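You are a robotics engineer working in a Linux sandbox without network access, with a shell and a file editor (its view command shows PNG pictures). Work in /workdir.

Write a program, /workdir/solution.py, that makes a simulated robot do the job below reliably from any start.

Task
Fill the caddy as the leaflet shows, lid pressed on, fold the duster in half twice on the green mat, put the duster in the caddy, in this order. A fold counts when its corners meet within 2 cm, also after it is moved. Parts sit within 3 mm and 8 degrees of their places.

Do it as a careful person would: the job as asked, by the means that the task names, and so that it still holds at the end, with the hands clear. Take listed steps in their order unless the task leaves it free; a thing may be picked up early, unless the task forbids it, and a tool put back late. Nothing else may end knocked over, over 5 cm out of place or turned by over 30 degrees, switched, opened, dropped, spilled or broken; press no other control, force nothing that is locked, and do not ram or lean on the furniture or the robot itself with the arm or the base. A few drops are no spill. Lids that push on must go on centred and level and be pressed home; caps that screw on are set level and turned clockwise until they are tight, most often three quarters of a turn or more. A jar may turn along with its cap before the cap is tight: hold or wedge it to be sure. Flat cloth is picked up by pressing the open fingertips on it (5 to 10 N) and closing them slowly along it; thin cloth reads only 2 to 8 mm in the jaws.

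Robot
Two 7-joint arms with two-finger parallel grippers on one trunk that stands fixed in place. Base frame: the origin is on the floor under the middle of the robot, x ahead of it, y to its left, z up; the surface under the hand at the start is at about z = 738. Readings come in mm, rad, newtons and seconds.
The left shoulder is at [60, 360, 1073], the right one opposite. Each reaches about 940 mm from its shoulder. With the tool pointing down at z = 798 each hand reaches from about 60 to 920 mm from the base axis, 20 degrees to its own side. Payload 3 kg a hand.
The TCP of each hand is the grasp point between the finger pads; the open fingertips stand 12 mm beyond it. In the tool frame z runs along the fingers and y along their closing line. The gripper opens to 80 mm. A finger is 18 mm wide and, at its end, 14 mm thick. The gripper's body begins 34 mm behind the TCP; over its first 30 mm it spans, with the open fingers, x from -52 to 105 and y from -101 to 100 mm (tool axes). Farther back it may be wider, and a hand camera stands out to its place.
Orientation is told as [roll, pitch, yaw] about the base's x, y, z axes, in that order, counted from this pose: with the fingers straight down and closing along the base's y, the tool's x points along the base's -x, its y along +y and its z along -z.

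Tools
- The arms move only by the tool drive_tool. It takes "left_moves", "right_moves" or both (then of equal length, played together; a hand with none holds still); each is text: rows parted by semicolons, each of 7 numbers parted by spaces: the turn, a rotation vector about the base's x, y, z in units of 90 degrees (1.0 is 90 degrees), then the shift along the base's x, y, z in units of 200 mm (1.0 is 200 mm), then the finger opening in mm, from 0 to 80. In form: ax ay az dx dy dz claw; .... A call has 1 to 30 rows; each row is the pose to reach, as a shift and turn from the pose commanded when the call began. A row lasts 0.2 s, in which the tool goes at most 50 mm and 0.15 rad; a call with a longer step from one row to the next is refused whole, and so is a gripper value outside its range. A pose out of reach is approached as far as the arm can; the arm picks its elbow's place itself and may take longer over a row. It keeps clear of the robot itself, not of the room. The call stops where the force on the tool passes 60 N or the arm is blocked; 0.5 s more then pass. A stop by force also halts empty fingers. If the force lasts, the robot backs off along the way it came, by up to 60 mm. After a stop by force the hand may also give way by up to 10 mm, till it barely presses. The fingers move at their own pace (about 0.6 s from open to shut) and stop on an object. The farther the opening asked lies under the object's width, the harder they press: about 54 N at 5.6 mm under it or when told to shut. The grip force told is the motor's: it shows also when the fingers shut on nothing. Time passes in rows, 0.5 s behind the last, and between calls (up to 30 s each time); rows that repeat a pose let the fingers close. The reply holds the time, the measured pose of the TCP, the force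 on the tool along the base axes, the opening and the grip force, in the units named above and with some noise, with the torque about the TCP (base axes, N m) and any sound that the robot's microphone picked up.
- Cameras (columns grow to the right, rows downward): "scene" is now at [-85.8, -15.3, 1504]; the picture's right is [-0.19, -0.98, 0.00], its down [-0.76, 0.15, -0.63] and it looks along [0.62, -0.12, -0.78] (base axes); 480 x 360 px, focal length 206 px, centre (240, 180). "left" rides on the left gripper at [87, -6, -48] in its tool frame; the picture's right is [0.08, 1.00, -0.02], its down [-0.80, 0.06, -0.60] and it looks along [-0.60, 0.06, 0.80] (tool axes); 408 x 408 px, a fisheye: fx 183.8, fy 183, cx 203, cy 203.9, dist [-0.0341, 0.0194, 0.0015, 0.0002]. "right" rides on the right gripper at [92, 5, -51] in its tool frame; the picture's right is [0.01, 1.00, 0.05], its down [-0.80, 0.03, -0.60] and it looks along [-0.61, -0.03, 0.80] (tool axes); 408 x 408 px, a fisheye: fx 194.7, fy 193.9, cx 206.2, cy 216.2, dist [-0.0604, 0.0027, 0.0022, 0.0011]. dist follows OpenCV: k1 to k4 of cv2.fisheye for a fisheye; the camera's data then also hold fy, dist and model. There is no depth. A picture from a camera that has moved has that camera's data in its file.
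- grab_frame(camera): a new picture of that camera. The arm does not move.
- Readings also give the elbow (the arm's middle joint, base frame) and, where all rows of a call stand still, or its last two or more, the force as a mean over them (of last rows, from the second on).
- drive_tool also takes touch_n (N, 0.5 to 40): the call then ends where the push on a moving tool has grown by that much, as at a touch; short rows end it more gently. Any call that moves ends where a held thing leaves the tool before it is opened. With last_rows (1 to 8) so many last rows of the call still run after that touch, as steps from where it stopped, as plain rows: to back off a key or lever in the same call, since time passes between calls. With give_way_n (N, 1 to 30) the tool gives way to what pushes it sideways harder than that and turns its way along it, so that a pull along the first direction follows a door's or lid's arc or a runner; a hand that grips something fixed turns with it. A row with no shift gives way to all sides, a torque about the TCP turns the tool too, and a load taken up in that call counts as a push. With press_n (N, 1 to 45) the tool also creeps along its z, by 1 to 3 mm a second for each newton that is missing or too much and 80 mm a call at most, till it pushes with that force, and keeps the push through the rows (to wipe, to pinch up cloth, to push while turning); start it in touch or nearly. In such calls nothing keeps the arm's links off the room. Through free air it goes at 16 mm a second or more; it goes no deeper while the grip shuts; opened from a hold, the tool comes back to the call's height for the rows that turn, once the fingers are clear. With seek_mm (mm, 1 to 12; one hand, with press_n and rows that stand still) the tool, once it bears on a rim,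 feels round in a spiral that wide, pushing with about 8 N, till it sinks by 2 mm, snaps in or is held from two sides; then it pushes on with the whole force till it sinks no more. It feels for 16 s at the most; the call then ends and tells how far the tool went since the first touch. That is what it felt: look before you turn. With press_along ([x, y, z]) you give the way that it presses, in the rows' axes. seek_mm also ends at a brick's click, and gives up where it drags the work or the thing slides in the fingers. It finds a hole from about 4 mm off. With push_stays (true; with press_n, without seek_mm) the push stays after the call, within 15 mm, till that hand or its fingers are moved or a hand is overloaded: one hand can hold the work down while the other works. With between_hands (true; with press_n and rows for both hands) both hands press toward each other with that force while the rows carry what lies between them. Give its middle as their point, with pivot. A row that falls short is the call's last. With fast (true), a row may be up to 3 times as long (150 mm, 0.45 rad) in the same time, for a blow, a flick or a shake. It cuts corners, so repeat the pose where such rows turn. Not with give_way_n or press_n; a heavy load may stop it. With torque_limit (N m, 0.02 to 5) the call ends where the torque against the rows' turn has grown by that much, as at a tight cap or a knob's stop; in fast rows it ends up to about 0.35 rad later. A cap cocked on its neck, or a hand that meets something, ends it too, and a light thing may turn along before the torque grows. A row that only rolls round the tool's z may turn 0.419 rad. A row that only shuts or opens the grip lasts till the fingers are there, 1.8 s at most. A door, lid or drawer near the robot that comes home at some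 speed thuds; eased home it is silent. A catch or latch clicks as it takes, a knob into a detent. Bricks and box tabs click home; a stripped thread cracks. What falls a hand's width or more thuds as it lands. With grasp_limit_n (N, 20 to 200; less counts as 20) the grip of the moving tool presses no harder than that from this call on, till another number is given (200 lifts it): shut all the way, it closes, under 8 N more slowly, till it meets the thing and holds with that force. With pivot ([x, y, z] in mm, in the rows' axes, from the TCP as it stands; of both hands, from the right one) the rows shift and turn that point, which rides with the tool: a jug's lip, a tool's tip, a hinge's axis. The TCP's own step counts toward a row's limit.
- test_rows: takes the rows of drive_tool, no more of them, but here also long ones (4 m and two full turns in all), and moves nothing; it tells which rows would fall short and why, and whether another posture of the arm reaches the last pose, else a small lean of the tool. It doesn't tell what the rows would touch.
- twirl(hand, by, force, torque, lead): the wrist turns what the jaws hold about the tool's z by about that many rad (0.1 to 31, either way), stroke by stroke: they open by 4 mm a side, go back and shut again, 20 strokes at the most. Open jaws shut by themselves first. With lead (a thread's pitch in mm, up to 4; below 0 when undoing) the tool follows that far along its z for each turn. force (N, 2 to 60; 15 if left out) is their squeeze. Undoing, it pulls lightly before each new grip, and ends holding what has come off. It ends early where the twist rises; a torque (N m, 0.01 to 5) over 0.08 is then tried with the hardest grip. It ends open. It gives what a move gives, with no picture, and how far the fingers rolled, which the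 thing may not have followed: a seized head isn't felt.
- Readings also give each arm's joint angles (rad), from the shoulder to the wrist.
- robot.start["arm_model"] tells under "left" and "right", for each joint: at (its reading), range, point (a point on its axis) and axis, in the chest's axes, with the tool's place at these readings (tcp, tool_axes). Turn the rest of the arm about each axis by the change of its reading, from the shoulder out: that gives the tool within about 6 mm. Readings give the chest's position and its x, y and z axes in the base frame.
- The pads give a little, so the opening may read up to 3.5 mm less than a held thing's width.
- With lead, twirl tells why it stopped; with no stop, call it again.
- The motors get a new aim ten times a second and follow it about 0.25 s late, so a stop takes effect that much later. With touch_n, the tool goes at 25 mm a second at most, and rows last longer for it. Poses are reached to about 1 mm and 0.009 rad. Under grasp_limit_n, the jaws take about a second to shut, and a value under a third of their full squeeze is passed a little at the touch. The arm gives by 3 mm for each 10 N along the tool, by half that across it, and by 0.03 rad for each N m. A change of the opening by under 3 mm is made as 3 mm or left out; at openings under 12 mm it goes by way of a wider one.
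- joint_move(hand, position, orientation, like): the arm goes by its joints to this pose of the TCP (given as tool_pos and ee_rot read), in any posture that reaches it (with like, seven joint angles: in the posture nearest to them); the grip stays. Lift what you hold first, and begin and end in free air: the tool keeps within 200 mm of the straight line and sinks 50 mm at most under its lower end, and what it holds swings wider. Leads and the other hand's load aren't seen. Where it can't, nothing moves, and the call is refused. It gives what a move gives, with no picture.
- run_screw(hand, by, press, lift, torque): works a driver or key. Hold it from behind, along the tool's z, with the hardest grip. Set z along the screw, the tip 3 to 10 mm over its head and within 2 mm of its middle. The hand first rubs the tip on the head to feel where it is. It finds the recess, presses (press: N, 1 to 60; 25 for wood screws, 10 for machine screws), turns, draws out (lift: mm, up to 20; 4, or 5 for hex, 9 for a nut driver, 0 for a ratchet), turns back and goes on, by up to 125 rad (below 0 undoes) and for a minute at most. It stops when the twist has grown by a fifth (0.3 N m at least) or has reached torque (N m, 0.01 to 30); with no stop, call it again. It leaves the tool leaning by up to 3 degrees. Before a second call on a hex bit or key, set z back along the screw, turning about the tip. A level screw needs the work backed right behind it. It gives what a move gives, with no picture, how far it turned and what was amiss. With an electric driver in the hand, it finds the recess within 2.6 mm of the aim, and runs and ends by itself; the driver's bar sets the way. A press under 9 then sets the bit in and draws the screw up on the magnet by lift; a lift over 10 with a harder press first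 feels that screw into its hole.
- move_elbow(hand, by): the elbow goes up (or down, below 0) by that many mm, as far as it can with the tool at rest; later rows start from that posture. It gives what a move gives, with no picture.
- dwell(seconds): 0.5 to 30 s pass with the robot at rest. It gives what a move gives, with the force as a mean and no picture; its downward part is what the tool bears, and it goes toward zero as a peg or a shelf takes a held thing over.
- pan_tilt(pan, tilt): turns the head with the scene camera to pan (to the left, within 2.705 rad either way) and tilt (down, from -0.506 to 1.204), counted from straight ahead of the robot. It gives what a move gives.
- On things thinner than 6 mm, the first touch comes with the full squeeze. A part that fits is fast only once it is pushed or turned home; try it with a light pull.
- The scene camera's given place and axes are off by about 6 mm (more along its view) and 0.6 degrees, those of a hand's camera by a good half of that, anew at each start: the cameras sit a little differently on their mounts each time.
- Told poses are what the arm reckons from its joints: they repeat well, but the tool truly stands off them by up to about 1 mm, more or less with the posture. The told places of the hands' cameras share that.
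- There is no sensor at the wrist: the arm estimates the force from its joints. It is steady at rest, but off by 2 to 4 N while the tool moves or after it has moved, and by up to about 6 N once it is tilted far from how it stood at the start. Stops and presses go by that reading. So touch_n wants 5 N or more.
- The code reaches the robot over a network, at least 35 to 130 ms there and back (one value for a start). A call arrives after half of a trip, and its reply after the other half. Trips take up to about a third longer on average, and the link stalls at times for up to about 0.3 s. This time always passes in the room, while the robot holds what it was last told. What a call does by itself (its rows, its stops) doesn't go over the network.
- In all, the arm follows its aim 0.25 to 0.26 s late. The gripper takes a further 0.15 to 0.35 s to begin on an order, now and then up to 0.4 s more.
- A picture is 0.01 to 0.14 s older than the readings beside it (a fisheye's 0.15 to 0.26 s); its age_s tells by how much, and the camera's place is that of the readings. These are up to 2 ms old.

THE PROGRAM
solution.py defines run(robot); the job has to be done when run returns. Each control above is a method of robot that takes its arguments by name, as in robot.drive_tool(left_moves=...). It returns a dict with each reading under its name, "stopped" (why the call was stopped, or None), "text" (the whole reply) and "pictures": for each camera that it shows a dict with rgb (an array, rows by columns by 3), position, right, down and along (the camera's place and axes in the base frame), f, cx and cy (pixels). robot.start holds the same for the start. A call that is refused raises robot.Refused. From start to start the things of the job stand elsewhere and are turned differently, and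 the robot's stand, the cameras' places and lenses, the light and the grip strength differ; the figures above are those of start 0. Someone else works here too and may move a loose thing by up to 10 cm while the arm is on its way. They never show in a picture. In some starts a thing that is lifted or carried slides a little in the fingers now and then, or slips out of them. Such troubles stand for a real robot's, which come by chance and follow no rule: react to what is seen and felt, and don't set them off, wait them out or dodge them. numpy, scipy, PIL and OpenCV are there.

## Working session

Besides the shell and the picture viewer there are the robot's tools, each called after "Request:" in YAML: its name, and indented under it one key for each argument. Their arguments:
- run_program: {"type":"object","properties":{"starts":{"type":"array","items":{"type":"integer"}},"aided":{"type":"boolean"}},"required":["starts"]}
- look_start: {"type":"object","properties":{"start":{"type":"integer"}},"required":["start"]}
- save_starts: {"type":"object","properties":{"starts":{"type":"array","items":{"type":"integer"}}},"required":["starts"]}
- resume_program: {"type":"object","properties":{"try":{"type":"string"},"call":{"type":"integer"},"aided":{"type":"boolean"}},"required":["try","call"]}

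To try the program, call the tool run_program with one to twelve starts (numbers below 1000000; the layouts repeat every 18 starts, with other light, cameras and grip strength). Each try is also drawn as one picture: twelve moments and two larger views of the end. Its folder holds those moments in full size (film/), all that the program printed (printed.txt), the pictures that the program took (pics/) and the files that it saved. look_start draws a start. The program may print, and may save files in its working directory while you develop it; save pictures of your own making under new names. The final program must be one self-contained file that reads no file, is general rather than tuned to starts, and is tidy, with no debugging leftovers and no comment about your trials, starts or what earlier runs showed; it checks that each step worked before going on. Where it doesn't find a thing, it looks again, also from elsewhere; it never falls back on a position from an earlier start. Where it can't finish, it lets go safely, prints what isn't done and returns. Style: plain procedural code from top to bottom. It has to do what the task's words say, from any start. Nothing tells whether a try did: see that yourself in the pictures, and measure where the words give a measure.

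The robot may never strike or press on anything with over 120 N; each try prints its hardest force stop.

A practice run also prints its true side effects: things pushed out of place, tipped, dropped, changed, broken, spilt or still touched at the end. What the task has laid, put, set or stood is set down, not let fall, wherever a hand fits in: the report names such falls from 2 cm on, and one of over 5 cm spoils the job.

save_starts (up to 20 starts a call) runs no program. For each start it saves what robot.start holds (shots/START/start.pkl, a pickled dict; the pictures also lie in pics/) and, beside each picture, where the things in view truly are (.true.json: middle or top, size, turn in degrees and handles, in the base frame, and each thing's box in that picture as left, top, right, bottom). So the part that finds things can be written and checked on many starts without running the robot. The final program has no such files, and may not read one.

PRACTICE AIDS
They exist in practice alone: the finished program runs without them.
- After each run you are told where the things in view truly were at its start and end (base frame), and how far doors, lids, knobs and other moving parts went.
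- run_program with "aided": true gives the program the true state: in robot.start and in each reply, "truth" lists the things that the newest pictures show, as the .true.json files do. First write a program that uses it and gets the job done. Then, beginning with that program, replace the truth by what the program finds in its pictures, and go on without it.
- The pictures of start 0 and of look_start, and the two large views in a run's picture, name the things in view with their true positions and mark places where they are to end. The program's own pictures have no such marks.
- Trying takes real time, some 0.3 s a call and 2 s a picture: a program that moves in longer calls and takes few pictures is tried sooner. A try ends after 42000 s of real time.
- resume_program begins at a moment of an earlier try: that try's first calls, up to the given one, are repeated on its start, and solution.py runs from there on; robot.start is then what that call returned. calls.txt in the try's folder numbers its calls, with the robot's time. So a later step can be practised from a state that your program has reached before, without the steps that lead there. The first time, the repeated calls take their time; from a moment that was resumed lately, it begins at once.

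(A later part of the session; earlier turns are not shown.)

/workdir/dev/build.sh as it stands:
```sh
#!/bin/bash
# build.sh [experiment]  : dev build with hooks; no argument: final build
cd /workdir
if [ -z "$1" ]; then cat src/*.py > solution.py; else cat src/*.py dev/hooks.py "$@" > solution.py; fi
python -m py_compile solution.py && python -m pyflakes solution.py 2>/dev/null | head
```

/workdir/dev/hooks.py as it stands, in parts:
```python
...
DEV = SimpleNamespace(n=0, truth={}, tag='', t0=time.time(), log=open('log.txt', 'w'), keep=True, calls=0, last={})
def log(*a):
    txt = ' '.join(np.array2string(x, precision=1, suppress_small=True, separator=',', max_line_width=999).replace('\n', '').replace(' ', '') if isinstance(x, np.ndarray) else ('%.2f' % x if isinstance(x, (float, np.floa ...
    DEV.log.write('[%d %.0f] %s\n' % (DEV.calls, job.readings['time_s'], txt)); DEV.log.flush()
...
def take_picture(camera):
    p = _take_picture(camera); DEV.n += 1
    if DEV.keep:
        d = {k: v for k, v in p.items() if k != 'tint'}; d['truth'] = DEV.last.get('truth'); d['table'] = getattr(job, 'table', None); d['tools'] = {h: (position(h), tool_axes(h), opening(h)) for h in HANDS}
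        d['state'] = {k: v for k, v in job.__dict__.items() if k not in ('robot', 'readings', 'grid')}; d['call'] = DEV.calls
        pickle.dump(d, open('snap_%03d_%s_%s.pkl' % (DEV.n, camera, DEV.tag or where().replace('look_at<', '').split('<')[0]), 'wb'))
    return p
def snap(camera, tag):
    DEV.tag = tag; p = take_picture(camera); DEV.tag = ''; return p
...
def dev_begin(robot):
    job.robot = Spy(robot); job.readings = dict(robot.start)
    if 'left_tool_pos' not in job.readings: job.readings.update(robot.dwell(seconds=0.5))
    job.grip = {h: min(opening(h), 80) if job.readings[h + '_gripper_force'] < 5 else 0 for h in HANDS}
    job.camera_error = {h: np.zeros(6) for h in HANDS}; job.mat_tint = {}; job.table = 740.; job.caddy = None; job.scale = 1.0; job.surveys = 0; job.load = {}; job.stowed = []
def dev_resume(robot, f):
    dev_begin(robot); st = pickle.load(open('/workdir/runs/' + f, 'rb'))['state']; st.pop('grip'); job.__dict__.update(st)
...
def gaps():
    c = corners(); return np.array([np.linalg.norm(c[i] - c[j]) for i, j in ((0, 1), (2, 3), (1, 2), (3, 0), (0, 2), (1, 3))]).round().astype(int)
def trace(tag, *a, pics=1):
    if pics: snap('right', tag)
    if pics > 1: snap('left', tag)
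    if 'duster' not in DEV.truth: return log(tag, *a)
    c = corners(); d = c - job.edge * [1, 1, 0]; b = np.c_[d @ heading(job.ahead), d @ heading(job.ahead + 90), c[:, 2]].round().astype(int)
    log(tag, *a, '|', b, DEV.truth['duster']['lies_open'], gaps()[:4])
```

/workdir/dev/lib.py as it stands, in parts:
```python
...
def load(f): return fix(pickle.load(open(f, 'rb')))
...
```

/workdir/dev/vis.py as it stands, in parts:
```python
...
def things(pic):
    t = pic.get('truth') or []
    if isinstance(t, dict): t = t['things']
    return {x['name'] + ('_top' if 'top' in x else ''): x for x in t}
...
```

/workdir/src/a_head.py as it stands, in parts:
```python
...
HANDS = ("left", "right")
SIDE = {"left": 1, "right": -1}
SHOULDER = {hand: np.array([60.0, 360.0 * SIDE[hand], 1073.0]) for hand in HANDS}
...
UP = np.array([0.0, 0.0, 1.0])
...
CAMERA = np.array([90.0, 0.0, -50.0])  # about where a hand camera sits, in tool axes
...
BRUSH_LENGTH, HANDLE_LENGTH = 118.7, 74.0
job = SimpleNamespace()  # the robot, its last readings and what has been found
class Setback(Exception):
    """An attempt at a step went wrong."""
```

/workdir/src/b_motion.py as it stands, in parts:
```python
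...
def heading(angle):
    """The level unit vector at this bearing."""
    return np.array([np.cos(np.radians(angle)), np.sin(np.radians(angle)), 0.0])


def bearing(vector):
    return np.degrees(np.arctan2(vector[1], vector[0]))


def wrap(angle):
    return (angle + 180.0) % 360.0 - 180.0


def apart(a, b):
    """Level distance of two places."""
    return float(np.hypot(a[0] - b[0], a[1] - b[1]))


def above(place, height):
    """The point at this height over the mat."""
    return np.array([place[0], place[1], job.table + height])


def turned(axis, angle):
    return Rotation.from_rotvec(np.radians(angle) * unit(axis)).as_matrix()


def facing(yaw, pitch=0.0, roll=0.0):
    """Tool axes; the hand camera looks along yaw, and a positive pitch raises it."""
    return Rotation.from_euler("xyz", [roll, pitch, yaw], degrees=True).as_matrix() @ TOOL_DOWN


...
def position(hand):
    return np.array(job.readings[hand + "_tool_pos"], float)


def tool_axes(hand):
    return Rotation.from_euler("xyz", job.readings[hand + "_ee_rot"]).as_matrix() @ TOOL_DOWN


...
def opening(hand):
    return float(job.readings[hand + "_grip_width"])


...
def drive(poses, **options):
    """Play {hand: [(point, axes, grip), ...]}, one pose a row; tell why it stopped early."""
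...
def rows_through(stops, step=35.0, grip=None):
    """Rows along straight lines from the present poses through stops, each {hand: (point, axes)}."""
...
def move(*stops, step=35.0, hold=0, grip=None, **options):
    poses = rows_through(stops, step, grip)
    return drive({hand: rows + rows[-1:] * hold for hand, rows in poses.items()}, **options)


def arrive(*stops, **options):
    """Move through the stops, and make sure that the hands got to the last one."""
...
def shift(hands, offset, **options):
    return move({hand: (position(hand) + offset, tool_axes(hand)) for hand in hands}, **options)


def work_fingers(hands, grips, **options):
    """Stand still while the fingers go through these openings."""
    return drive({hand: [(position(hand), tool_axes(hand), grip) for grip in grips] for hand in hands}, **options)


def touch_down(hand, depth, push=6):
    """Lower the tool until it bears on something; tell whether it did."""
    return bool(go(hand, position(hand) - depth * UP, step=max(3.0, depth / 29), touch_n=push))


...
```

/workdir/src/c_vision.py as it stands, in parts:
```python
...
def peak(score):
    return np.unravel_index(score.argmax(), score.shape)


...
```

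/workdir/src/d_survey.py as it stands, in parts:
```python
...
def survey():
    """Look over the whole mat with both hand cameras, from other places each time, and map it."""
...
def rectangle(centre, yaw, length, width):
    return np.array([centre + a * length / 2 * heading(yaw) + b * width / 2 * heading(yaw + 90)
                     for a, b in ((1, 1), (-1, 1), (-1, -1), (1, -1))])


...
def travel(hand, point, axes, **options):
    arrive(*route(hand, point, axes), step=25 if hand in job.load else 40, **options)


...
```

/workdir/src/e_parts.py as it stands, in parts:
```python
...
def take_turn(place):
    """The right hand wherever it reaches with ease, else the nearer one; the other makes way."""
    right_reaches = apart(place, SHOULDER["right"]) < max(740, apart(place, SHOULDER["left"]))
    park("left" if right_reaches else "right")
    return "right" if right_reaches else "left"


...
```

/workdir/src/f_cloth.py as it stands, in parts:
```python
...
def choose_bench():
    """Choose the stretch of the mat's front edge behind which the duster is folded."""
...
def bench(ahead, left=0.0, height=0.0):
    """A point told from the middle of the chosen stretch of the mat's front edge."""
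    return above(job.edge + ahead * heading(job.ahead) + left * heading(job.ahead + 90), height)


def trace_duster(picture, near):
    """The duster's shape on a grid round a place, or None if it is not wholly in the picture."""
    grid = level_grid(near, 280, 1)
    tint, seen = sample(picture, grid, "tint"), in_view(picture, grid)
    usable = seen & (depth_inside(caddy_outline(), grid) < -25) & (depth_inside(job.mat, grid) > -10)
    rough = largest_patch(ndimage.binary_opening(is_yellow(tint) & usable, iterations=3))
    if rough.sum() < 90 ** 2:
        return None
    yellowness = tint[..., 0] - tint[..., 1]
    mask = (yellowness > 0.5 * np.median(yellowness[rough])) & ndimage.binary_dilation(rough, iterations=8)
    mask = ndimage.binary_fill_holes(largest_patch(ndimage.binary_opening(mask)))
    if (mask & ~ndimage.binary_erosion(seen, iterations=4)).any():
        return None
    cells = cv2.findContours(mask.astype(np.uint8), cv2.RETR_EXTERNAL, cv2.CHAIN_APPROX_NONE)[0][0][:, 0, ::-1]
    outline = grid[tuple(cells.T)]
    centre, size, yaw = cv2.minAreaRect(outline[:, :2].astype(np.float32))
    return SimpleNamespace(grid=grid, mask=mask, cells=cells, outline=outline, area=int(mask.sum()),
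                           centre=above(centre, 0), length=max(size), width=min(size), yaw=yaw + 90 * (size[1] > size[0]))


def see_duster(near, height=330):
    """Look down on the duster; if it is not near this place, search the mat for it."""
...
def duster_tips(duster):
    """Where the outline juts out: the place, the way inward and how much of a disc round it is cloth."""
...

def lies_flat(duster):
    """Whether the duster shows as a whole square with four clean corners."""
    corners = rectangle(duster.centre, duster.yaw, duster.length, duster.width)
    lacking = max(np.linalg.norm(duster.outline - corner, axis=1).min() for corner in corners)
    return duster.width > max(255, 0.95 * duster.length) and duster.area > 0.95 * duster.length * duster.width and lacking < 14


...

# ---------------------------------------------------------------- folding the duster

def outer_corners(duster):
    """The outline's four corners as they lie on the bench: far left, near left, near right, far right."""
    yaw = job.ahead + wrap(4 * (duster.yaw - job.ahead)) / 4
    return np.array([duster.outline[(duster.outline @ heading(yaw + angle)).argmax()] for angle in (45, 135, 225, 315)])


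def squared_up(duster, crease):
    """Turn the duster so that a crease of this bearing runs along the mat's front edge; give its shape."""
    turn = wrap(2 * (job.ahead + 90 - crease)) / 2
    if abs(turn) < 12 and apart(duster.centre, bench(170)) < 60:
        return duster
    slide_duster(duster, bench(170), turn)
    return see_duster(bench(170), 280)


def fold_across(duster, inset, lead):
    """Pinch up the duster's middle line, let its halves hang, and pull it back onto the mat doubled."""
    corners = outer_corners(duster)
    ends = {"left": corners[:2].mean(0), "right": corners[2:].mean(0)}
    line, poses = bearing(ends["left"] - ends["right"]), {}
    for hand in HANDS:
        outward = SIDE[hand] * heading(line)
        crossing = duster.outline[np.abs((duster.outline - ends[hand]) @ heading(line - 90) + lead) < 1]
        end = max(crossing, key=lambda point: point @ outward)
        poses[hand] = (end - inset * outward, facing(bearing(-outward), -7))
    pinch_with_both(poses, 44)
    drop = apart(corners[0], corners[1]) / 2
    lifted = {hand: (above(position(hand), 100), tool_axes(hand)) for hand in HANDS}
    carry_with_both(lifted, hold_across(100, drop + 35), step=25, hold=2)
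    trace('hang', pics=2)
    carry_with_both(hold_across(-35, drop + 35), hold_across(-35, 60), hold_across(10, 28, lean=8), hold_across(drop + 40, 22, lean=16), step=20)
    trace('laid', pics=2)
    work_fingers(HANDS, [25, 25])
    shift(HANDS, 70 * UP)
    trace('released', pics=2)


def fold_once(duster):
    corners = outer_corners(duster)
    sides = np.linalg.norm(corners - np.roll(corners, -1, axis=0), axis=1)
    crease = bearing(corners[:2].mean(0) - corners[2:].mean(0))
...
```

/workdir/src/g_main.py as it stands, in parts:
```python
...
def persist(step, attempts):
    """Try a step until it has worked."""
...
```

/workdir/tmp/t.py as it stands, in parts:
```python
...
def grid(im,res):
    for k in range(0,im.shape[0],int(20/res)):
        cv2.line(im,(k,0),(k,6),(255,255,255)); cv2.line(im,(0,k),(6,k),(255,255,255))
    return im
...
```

```bash
cd /workdir; cat runs/048_start4/log.txt; python dev/vis.py raw /tmp/a.png 6 150 1.15 $(ls runs/048_start4/snap* | tail -18)
```

```text
[6 498] slide right 13.60 [0.2,0.2,2.4] -88.57
[15 517] pinched 2.20 2.20 | [[73,-169,8],[307,-124,9],[277,167,1],[25,122,1]] 0.80 [238,256,293,295]
[18 520] hang | [[98,-165,51],[112,-150,35],[124,136,34],[95,121,33]] 0.20 [26,33,286,286]
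[21 526] laid | [[71,-171,11],[53,-151,2],[51,142,1],[52,123,3]] 0.47 [28,19,293,295]
[25 529] released | [[67,-168,11],[52,-150,3],[50,142,1],[52,121,3]] 0.49 [25,20,292,290]
[28 537] 317.90 150.32 42959
[31 548] slide right 14.60 [-0.5,1.1,2.7] -89.13
[36 556] turned | [[13,50,11],[30,65,3],[322,78,1],[301,76,3]] 0.49 [24,21,291,288]
[40 567] pinched 3.30 3.10 | [[35,58,11],[52,71,3],[307,76,1],[284,76,3]] 0.43 [22,23,255,250]
[43 570] hang | [[73,57,49],[98,79,55],[154,41,39],[141,51,64]] 0.18 [35,29,69,70]
[46 576] laid | [[65,73,13],[77,82,4],[269,91,1],[246,88,11]] 0.38 [17,25,193,181]
[50 584] released | [[64,75,13],[75,84,3],[272,95,1],[251,91,7]] 0.40 [17,23,197,187]
[67 610] 260.99 168.43 34702
```

View /tmp/a.png

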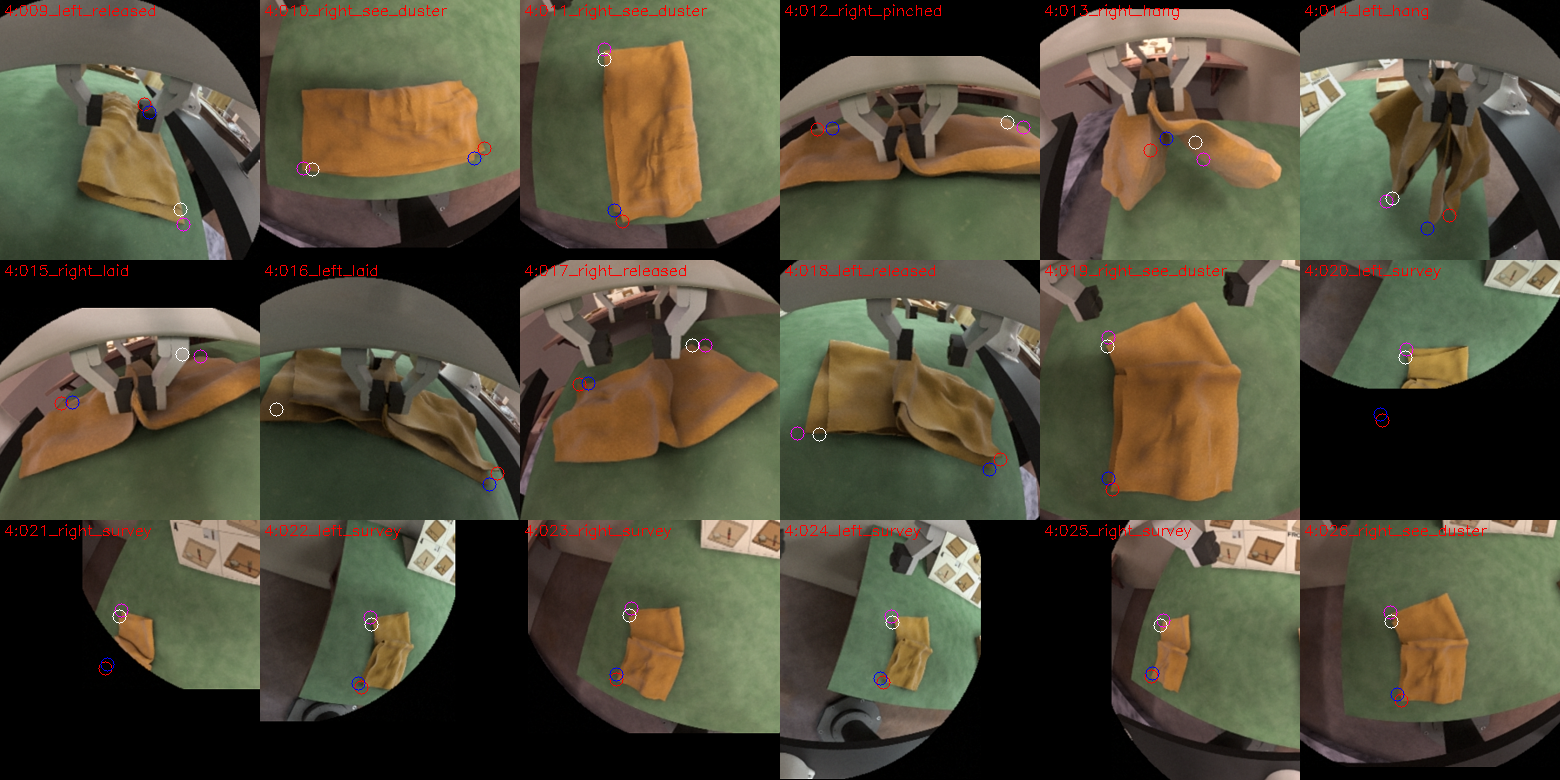

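```bash
cd /workdir; python - <<'EOF'
exec(open('/workdir/dev/lib.py').read())
best=[]
for f in sorted(glob.glob('runs/0[012]*/snap*.pkl')):
    p=pickle.load(open(f,'rb')); T=vis.things(p)
    if 'duster' in T and T['duster']['lies_open']>0.82:
        c=np.array(T['duster']['own_corners'])
        r=(f[5:8],T['duster']['lies_open'],[int(np.linalg.norm(c[i]-c[j])) for i,j in ((0,1),(1,2),(2,3),(3,0),(0,2),(1,3))],(c[:,2]-738).astype(int).tolist())
        if not best or best[-1]!=r: print(f[15:],p['read']['time_s'],*r, int(p['position'][2]-738))
        best.append(r)
EOF
```

```text
Traceback (most recent call last):
  File "<stdin>", line 8, in <module>
KeyError: 'time_s'
```

```bash
cd /workdir; python - <<'EOF' | head -30
exec(open('/workdir/dev/lib.py').read())
best=[]
for f in sorted(glob.glob('runs/0[012]*/snap*.pkl')):
    p=pickle.load(open(f,'rb')); T=vis.things(p)
    if 'duster' in T and T['duster']['lies_open']>0.8:
        c=np.array(T['duster']['own_corners'])
        r=(f[5:8],T['duster']['lies_open'],[int(np.linalg.norm(c[i]-c[j])) for i,j in ((0,1),(1,2),(2,3),(3,0),(0,2),(1,3))],(c[:,2]-738).astype(int).tolist())
        if not best or best[-1]!=r: print(f[15:],*r, int(p['position'][2]-738))
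        best.append(r)
EOF
```

```text
/snap_006_scene_.pkl 012 0.81 [221, 288, 211, 249, 364, 323] [14, 11, 3, 15] 766
/snap_007_scene_.pkl 012 0.83 [210, 288, 223, 239, 353, 326] [7, 11, 3, 9] 766
/snap_008_left_.pkl 012 0.83 [210, 288, 228, 238, 353, 329] [7, 11, 3, 16] 301
/snap_001_left_.pkl 013 0.83 [210, 288, 228, 238, 353, 329] [7, 11, 3, 16] 301
/snap_003_left_apinched.pkl 013 0.82 [210, 283, 234, 240, 352, 333] [8, 11, 6, 16] 60
/snap_004_left_aup.pkl 013 0.81 [210, 279, 227, 240, 344, 333] [8, 11, 50, 16] 104
/snap_006_left_arel.pkl 013 0.83 [210, 285, 238, 240, 356, 331] [8, 11, 5, 17] 116
/snap_008_left_bpinched.pkl 013 0.86 [206, 276, 227, 239, 331, 340] [4, 11, 10, 19] 59
/snap_009_left_bup.pkl 013 0.85 [208, 272, 221, 240, 325, 341] [4, 11, 55, 18] 104
/snap_011_left_brel.pkl 013 0.87 [206, 281, 241, 238, 342, 340] [4, 11, 7, 18] 114
/snap_013_left_cpinched.pkl 013 0.85 [209, 283, 237, 243, 347, 341] [5, 11, 11, 19] 60
/snap_014_left_cup.pkl 013 0.85 [209, 283, 242, 243, 350, 341] [5, 11, 9, 19] 104
/snap_018_left_dpinched.pkl 013 0.85 [206, 274, 231, 240, 332, 340] [4, 11, 0, 19] 60
/snap_019_left_dup.pkl 013 0.86 [206, 278, 238, 240, 339, 340] [4, 11, 5, 19] 106
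/snap_021_left_drel.pkl 013 0.86 [206, 279, 238, 240, 340, 340] [4, 11, 4, 19] 114
/snap_001_left_.pkl 014 0.83 [210, 288, 228, 238, 353, 329] [7, 11, 3, 16] 301
/snap_003_left_.pkl 015 0.81 [195, 282, 235, 226, 339, 323] [4, 11, 3, 16] 80
/snap_001_left_.pkl 016 0.83 [210, 288, 228, 238, 353, 329] [7, 11, 3, 16] 301
/snap_001_right_.pkl 017 0.83 [210, 288, 228, 238, 353, 329] [7, 11, 3, 16] 163
/snap_002_right_.pkl 017 0.83 [213, 285, 228, 238, 352, 329] [8, 5, 3, 16] 63
/snap_004_right_.pkl 017 0.84 [198, 272, 247, 241, 341, 335] [9, 4, 2, 17] 102
/snap_005_right_.pkl 017 0.84 [200, 272, 246, 241, 341, 336] [9, 3, 3, 17] 64
/snap_006_right_.pkl 017 0.81 [188, 266, 250, 241, 341, 322] [9, 43, 1, 17] 83
/snap_007_right_.pkl 017 0.84 [196, 275, 249, 241, 341, 338] [8, 6, 2, 17] 101
/snap_008_right_.pkl 017 0.84 [198, 275, 249, 241, 341, 339] [8, 5, 2, 17] 63
/snap_009_right_.pkl 017 0.81 [186, 268, 254, 240, 337, 327] [7, 41, 1, 18] 82
/snap_010_right_.pkl 017 0.85 [195, 272, 252, 239, 336, 339] [5, 10, 3, 18] 99
/snap_011_right_.pkl 017 0.85 [197, 272, 252, 239, 336, 341] [5, 7, 3, 18] 63
/snap_012_right_.pkl 017 0.83 [182, 278, 255, 240, 340, 329] [3, 33, 1, 18] 78
/snap_013_right_.pkl 017 0.85 [201, 275, 253, 240, 341, 342] [3, 6, 2, 18] 101
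```

```bash
cd /workdir; python - <<'EOF' | tail -14
exec(open('/workdir/dev/lib.py').read())
best=[]
for f in sorted(glob.glob('runs/0[012]*/snap*.pkl')):
    p=pickle.load(open(f,'rb')); T=vis.things(p)
    if 'duster' in T and T['duster']['lies_open']>0.875:
        c=np.array(T['duster']['own_corners'])
        r=(f[5:8],T['duster']['lies_open'],[int(np.linalg.norm(c[i]-c[j])) for i,j in ((0,1),(1,2),(2,3),(3,0),(0,2),(1,3))],(c[:,2]-738).astype(int).tolist())
        if not best or best[-1]!=r: print(f[15:],*r, int(p['position'][2]-738))
        best.append(r)
EOF
```

```text
/snap_011_left_.pkl 018 0.9 [271, 276, 265, 274, 394, 372] [0, 16, 12, 28] 301
/snap_001_left_.pkl 019 0.9 [271, 276, 265, 274, 394, 372] [0, 16, 12, 28] 301
/snap_001_left_.pkl 020 0.9 [271, 276, 265, 274, 394, 372] [0, 16, 12, 28] 301
/snap_001_left_.pkl 022 0.9 [271, 276, 265, 274, 394, 372] [0, 16, 12, 28] 301
/snap_001_left_.pkl 026 0.9 [271, 276, 265, 274, 394, 372] [0, 16, 12, 28] 301
```

```bash
cd /workdir; python - <<'EOF'
s=open('src/f_cloth.py').read()
a=s.index('def lies_flat'); b=s.index('# ---------------------------------------------------------------- folding')
new='''def outer_corners(duster):
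    """The outline's four corners as they lie on the bench: far left, near left, near right, far right."""
    return np.array([duster.outline[(duster.outline @ heading(duster.yaw + angle)).argmax()] for angle in (45, 135, 225, 315)])


def corner_faults(duster):
    """How far the outline stays from each corner of the rectangle round it, in the same order."""
    corners = rectangle(duster.centre, duster.yaw, duster.depth, duster.width)
    return np.array([np.linalg.norm(duster.outline - corner, axis=1).min() for corner in corners])


def lies_flat(duster):
    sides = sorted([duster.depth, duster.width])
    return sides[0] > max(255, 0.94 * sides[1]) and duster.area > 0.9 * np.prod(sides) and corner_faults(duster).max() < 15


# ---------------------------------------------------------------- handling cloth

def slide_duster(duster, turn, *goals):
    """Press the open fingers on the duster, turn it on the mat and slide its middle to each goal."""
    cloth = duster.grid[ndimage.distance_transform_edt(duster.mask) > 25]
    start = cloth[np.linalg.norm(cloth - duster.grid[duster.mask].mean(0), axis=1).argmin()]
    hand = take_turn(start)
    yaw = bearing(start - SHOULDER[hand]) - 45 * SIDE[hand] - turn / 2
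    travel(hand, above(start, 40), facing(yaw), grip=60)
    touch_down(hand, 32)
    offset = turned(UP, turn) @ (position(hand) - duster.centre)
    move(*({hand: (goal + offset, facing(yaw + turn))} for goal in goals), step=20, press_n=4)
    shift([hand], 70 * UP)


def holds_cloth(hand):
    return 0.7 < opening(hand) < 15


def carry(*stops, **options):
    """Move hands that hold the duster."""
    arrive(*stops, **options)
    if not all(holds_cloth(hand) for hand in stops[0]):
        raise Setback("the duster slipped out of a hand")


def hover(poses, height, grip):
    """Bring the hands from the sides to this height over {hand: (place, axes)}."""
    outward = heading(job.ahead + 90)
    stops = [{hand: (above(place + aside * SIDE[hand] * outward, height + rise), axes) for hand, (place, axes) in poses.items()}
             for aside, rise in ((70, 110), (0, 45), (0, 0))]
    arrive(*stops[:2], step=45, grip=grip)
    arrive(stops[2], step=25)


def pinch(poses, grip):
    """Press the open fingertips on the cloth at {hand: (place, axes)} and shut them."""
    hover(poses, 18, grip)
    work_fingers(poses, [grip] * 4 + [0] * 2, press_n=10, grasp_limit_n=45)
    trace('pinched', *[opening(h) for h in poses], pics=list(poses))
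    if not all(holds_cloth(hand) for hand in poses):
        raise Setback("the fingers did not get hold of the duster")


def let_cloth_go(hands, grip):
    """Open the fingers while they bear lightly on the cloth, which smooths out the pinch, and lift them."""
    work_fingers(hands, [0] * 3 + [grip] * 2, press_n=5)
    shift(hands, 70 * UP)


def hold_across(ahead, height, span, splay=0.0, lean=0.0):
    """Poses of both hands on a line along the mat's front edge, cameras outward.

    The cameras are turned ahead by splay, and the hands lean ahead by lean."""
    return {hand: (bench(ahead, SIDE[hand] * span / 2, height),
                   turned(heading(job.ahead + 90), lean) @ facing(job.ahead - SIDE[hand] * (90 + splay), -7 * (span < 150)))
            for hand in HANDS}


# ---------------------------------------------------------------- spreading the duster

def best_tips(duster):
    """The two tips most likely to be neighbouring corners; seen from the cloth, the first is the left one."""
    pairs, tips = [], duster_tips(duster)
    for left in tips:
        for right in tips:
            span = apart(left.place, right.place)
            if 45 < span < 330:
                outward = bearing(left.place - right.place) - 90
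                bulge = ((duster.outline - left.place) @ heading(outward)).max()
                blunt = max(left.cover, 0.25) + max(right.cover, 0.25)
                pairs.append((0.05 * span - 400 * blunt - bulge - 0.15 * abs(wrap(outward - job.fresh_side)), left, right))
    if not pairs:
        raise Setback("the duster shows no corners")
    return max(pairs, key=lambda pair: pair[0])[1:]


def tip_pose(duster, tip):
    """Place and tool axes for a pinch across a tip, as near to its point as both fingers find cloth."""
    across = np.round(PINCH / 2 * np.cross(UP, tip.inward)[:2]).astype(int)
    fits = ndimage.distance_transform_edt(duster.mask) > 12
    fits &= np.roll(duster.mask, across, (0, 1)) & np.roll(duster.mask, -across, (0, 1))
    inward = duster.grid[peak(fits * 1000 - np.linalg.norm(duster.grid - tip.place, axis=-1))] - tip.place
    if np.linalg.norm(inward) > 30:
        inward = 24 * tip.inward
    return tip.place + inward, facing(bearing(tip.inward))


def shake_out(duster, left, right):
    """Lift the duster by two tips, draw them apart, and pull it back onto the mat over the front edge."""
    pinch({"right": tip_pose(duster, right)}, PINCH)
    if apart(left.place, right.place) < 260:
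        line = bearing(left.place - right.place)
        carry({"right": (above(left.place - max(210, apart(left.place, position("right"))) * heading(line), 70), facing(line))}, step=20)
        axes = facing(line + 180, 10)
        travel("left", above(left.place, 190) - axes @ CAMERA, axes, hold=1)
        duster = trace_duster(take_picture("left"), above(left.place, 8))
        if duster is None:
            raise Setback("the duster's second corner is not in view")
        left = min(duster_tips(duster), key=lambda tip, place=left.place: apart(tip.place, place) + 300 * tip.cover)
    pinch({"left": tip_pose(duster, left)}, PINCH)
    span = apart(position("left"), position("right"))
    carry({hand: (above(position(hand), 200), tool_axes(hand)) for hand in HANDS}, hold_across(120, 330, span))
    move(hold_across(120, 330, 440), step=10, touch_n=6)
    span = apart(position("left"), position("right")) - 10
    trace('stretched', span)
    splay = np.interp(span, [150, 230], [0, 40])
    carry(*(hold_across(ahead, height, span, splay) for ahead, height in ((-35, 330), (-35, 190), (40, 50), (295, 19))))
    let_cloth_go(HANDS, PINCH)


def stroke_corner(duster, index):
    """Hold the duster down with one hand, and stroke it out to a corner with the other."""
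    hand, other = HANDS if index < 2 else HANDS[::-1]
    corner = outer_corners(duster)[index]
    outward = heading(duster.yaw + 45 + 90 * index)
    start, pin = corner - 85 * outward, corner - 230 * outward
    axes = facing(bearing(-outward))
    hover({hand: (start, axes), other: (pin, facing(bearing(outward)))}, 18, 0)
    work_fingers([other], [0] * 4, press_n=15, push_stays=True)
    rows = rows_through([{hand: (above(corner + 30 * outward, 18), axes)}], 12)[hand]
    drive({hand: [(position(hand), axes, 0)] * 4 + rows}, press_n=4)
    shift([hand], 50 * UP)
    shift(HANDS, 70 * UP)


def smooth_out(duster):
    """Open corners that are tucked under on the table's edge, and stroke flat those that stand up."""
    faults = corner_faults(duster)
    worst = (faults + np.roll(faults, -1)).argmax()
    slide_duster(duster, wrap(job.ahead + 90 - 90 * worst - duster.yaw), bench(180), bench(45), bench(180))
    duster = see_duster(bench(180))
    trace('untucked', corner_faults(duster), pics=[])
    for index in (1, 2, 0, 3):
        if index in (1, 2) or corner_faults(duster)[index] > 14:
            stroke_corner(duster, index)
            duster = see_duster(bench(180))
            trace('stroked', index, corner_faults(duster), pics=[])
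    return duster


def spread_duster():
    """Lay the duster out flat on the bench; give its shape."""
    duster = see_duster(bench(170))
    if duster.area < 0.9 * DUSTER ** 2:
        left, right = best_tips(duster)
        turn = wrap(job.ahead + 90 - bearing(left.place - right.place))
        if abs(turn) > 50 or apart(duster.centre, bench(170)) > 160:
            slide_duster(duster, turn, bench(170))
            duster, job.fresh_side = see_duster(bench(170)), job.ahead
            left, right = best_tips(duster)
        trace('seen', duster.area, left.cover, right.cover, apart(left.place, right.place), pics=[])
        shake_out(duster, left, right)
        duster, job.fresh_side = see_duster(bench(170)), job.ahead + 180
        trace('shaken', duster.area, corner_faults(duster), pics=[])
    for _ in range(2):
        if duster.area > 0.68 * DUSTER ** 2:
            duster = smooth_out(duster)
            if lies_flat(duster):
                return duster
    raise Setback("the duster does not lie flat")


'''
s=s[:a]+new+s[b:]
a=s.index('def outer_corners',s.index('folding the duster')); b=s.index('def squared_up')
s=s[:a]+s[b:]
s=s.replace('''    if (mask & ~ndimage.binary_erosion(seen, iterations=4)).any():
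        return None
''','').replace(''', or None if it is not wholly in the picture."""''',''', or None if it is not in the picture."""')
s=s.replace('''    return SimpleNamespace(grid=grid, mask=mask, cells=cells, outline=outline, area=int(mask.sum()),
                           centre=above(centre, 0), length=max(size), width=min(size), yaw=yaw + 90 * (size[1] > size[0]))''','''    yaw = job.ahead + wrap(4 * (yaw - job.ahead)) / 4
    return SimpleNamespace(grid=grid, mask=mask, cells=cells, outline=outline, area=int(mask.sum()), centre=above(centre, 0),
                           yaw=yaw, depth=np.ptp(outline @ heading(yaw)), width=np.ptp(outline @ heading(yaw + 90)),
                           whole=not (mask & ~ndimage.binary_erosion(seen, iterations=4)).any())''').replace('centre, size, yaw = cv2','centre, _, yaw = cv2')
s=s.replace('''        if duster:
            return duster''','''        if duster and duster.whole:
            return duster''')
open('src/f_cloth.py','w').write(s)
s=open('src/a_head.py').read()
s=s.replace('''BRUSH_LENGTH, HANDLE_LENGTH = 118.7, 74.0
''','''BRUSH_LENGTH, HANDLE_LENGTH = 118.7, 74.0
DUSTER = 290.0
''').replace('''CELL = 3.0''','''PINCH = 44.0  # finger opening from which cloth is pinched up
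CELL = 3.0''')
open('src/a_head.py','w').write(s)
s=open('dev/hooks.py').read()
s=s.replace('''def trace(tag, *a, pics=1):
    if pics: snap('right', tag)
    if pics > 1: snap('left', tag)
''','''def trace(tag, *a, pics=['right']):
    for h in pics: snap(h, tag)
''').replace("gaps()[:4])","gaps())")
open('dev/hooks.py','w').write(s)
EOF
cat > dev/x_cloth.py <<'EOF'
import glob
def run(robot):
    s = os.getcwd().split('start')[-1]
    try:
        if robot.start['time_s'] > 5:
            dev_resume(robot, glob.glob(f'/workdir/runs/039_start{s}/snap*end.pkl')[0][14:])
        else:
            dev_begin(robot); DEV.keep = False
            persist(find_caddy, 3)
            for step in (seat_tin, close_tin, stand_brush): persist(step, 7)
        survey(); choose_bench(); log('bench', job.edge, job.ahead); job.fresh_side = 0; DEV.keep = True; snap('right', 'bench')
        d = persist(spread_duster, 4); trace('FLAT', d.area, d.depth, d.width, corner_faults(d), pics=[])
    except Exception as e:
        log('CRASH', traceback.format_exc()[-400:])
    snap('right', 'end')
EOF
dev/build.sh dev/x_cloth.py
```

```text
  File "<stdin>", line 211
    ''').replace("gaps()[:4])","gaps())")
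    ^
SyntaxError: unterminated triple-quoted string literal (detected at line 212)
```

Request:
resume_program:
  try: "039_start4"
  call: 185
  aided: true

```text
start 4: the program ran to its end; ended at 1487 s after 531 calls; force stops 0; side effects: none; picture: runs/049_start4/film.png
truly, at the start (base frame, mm): wax tin middle [678.0, -187.0, 757.0], turned 179.0 degrees; wax brush middle [609.0, 47.0, 746.0], turned 157.0 degrees; tin lid middle [693.0, -3.0, 742.0], turned -31.0 degrees; duster middle [422.0, -33.0, 752.0], its own corners [[473.0, 18.0, 737.0], [527.0, -35.0, 750.0], [360.0, -32.0, 737.0], [348.0, 37.0, 737.0]], 25% lying open; green mat top [592.0, -269.0, 736.0], turned -104.0 degrees; caddy top [427.0, -528.0, 742.0], turned -84.0 degrees; caddy middle [389.0, -532.0, 752.0], turned -84.0 degrees; ladder rung middle [320.0, -753.0, 836.0], turned -104.0 degrees; ladder rung middle [375.0, -767.0, 836.0], turned -104.0 degrees; ladder rung middle [265.0, -740.0, 836.0], turned -104.0 degrees; waxing caddy leaflet middle [817.0, -337.0, 863.0], turned -104.0 degrees
truly, at the end (base frame, mm): duster middle [517.0, 11.0, 746.0], its own corners [[603.0, -130.0, 740.0], [664.0, 51.0, 739.0], [399.0, 11.0, 741.0], [358.0, -41.0, 737.0]], 48% lying open; green mat top [592.0, -269.0, 736.0], turned -104.0 degrees; caddy top [427.0, -529.0, 742.0], turned -84.0 degrees; waxing caddy leaflet middle [817.0, -337.0, 863.0], turned -104.0 degrees
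```

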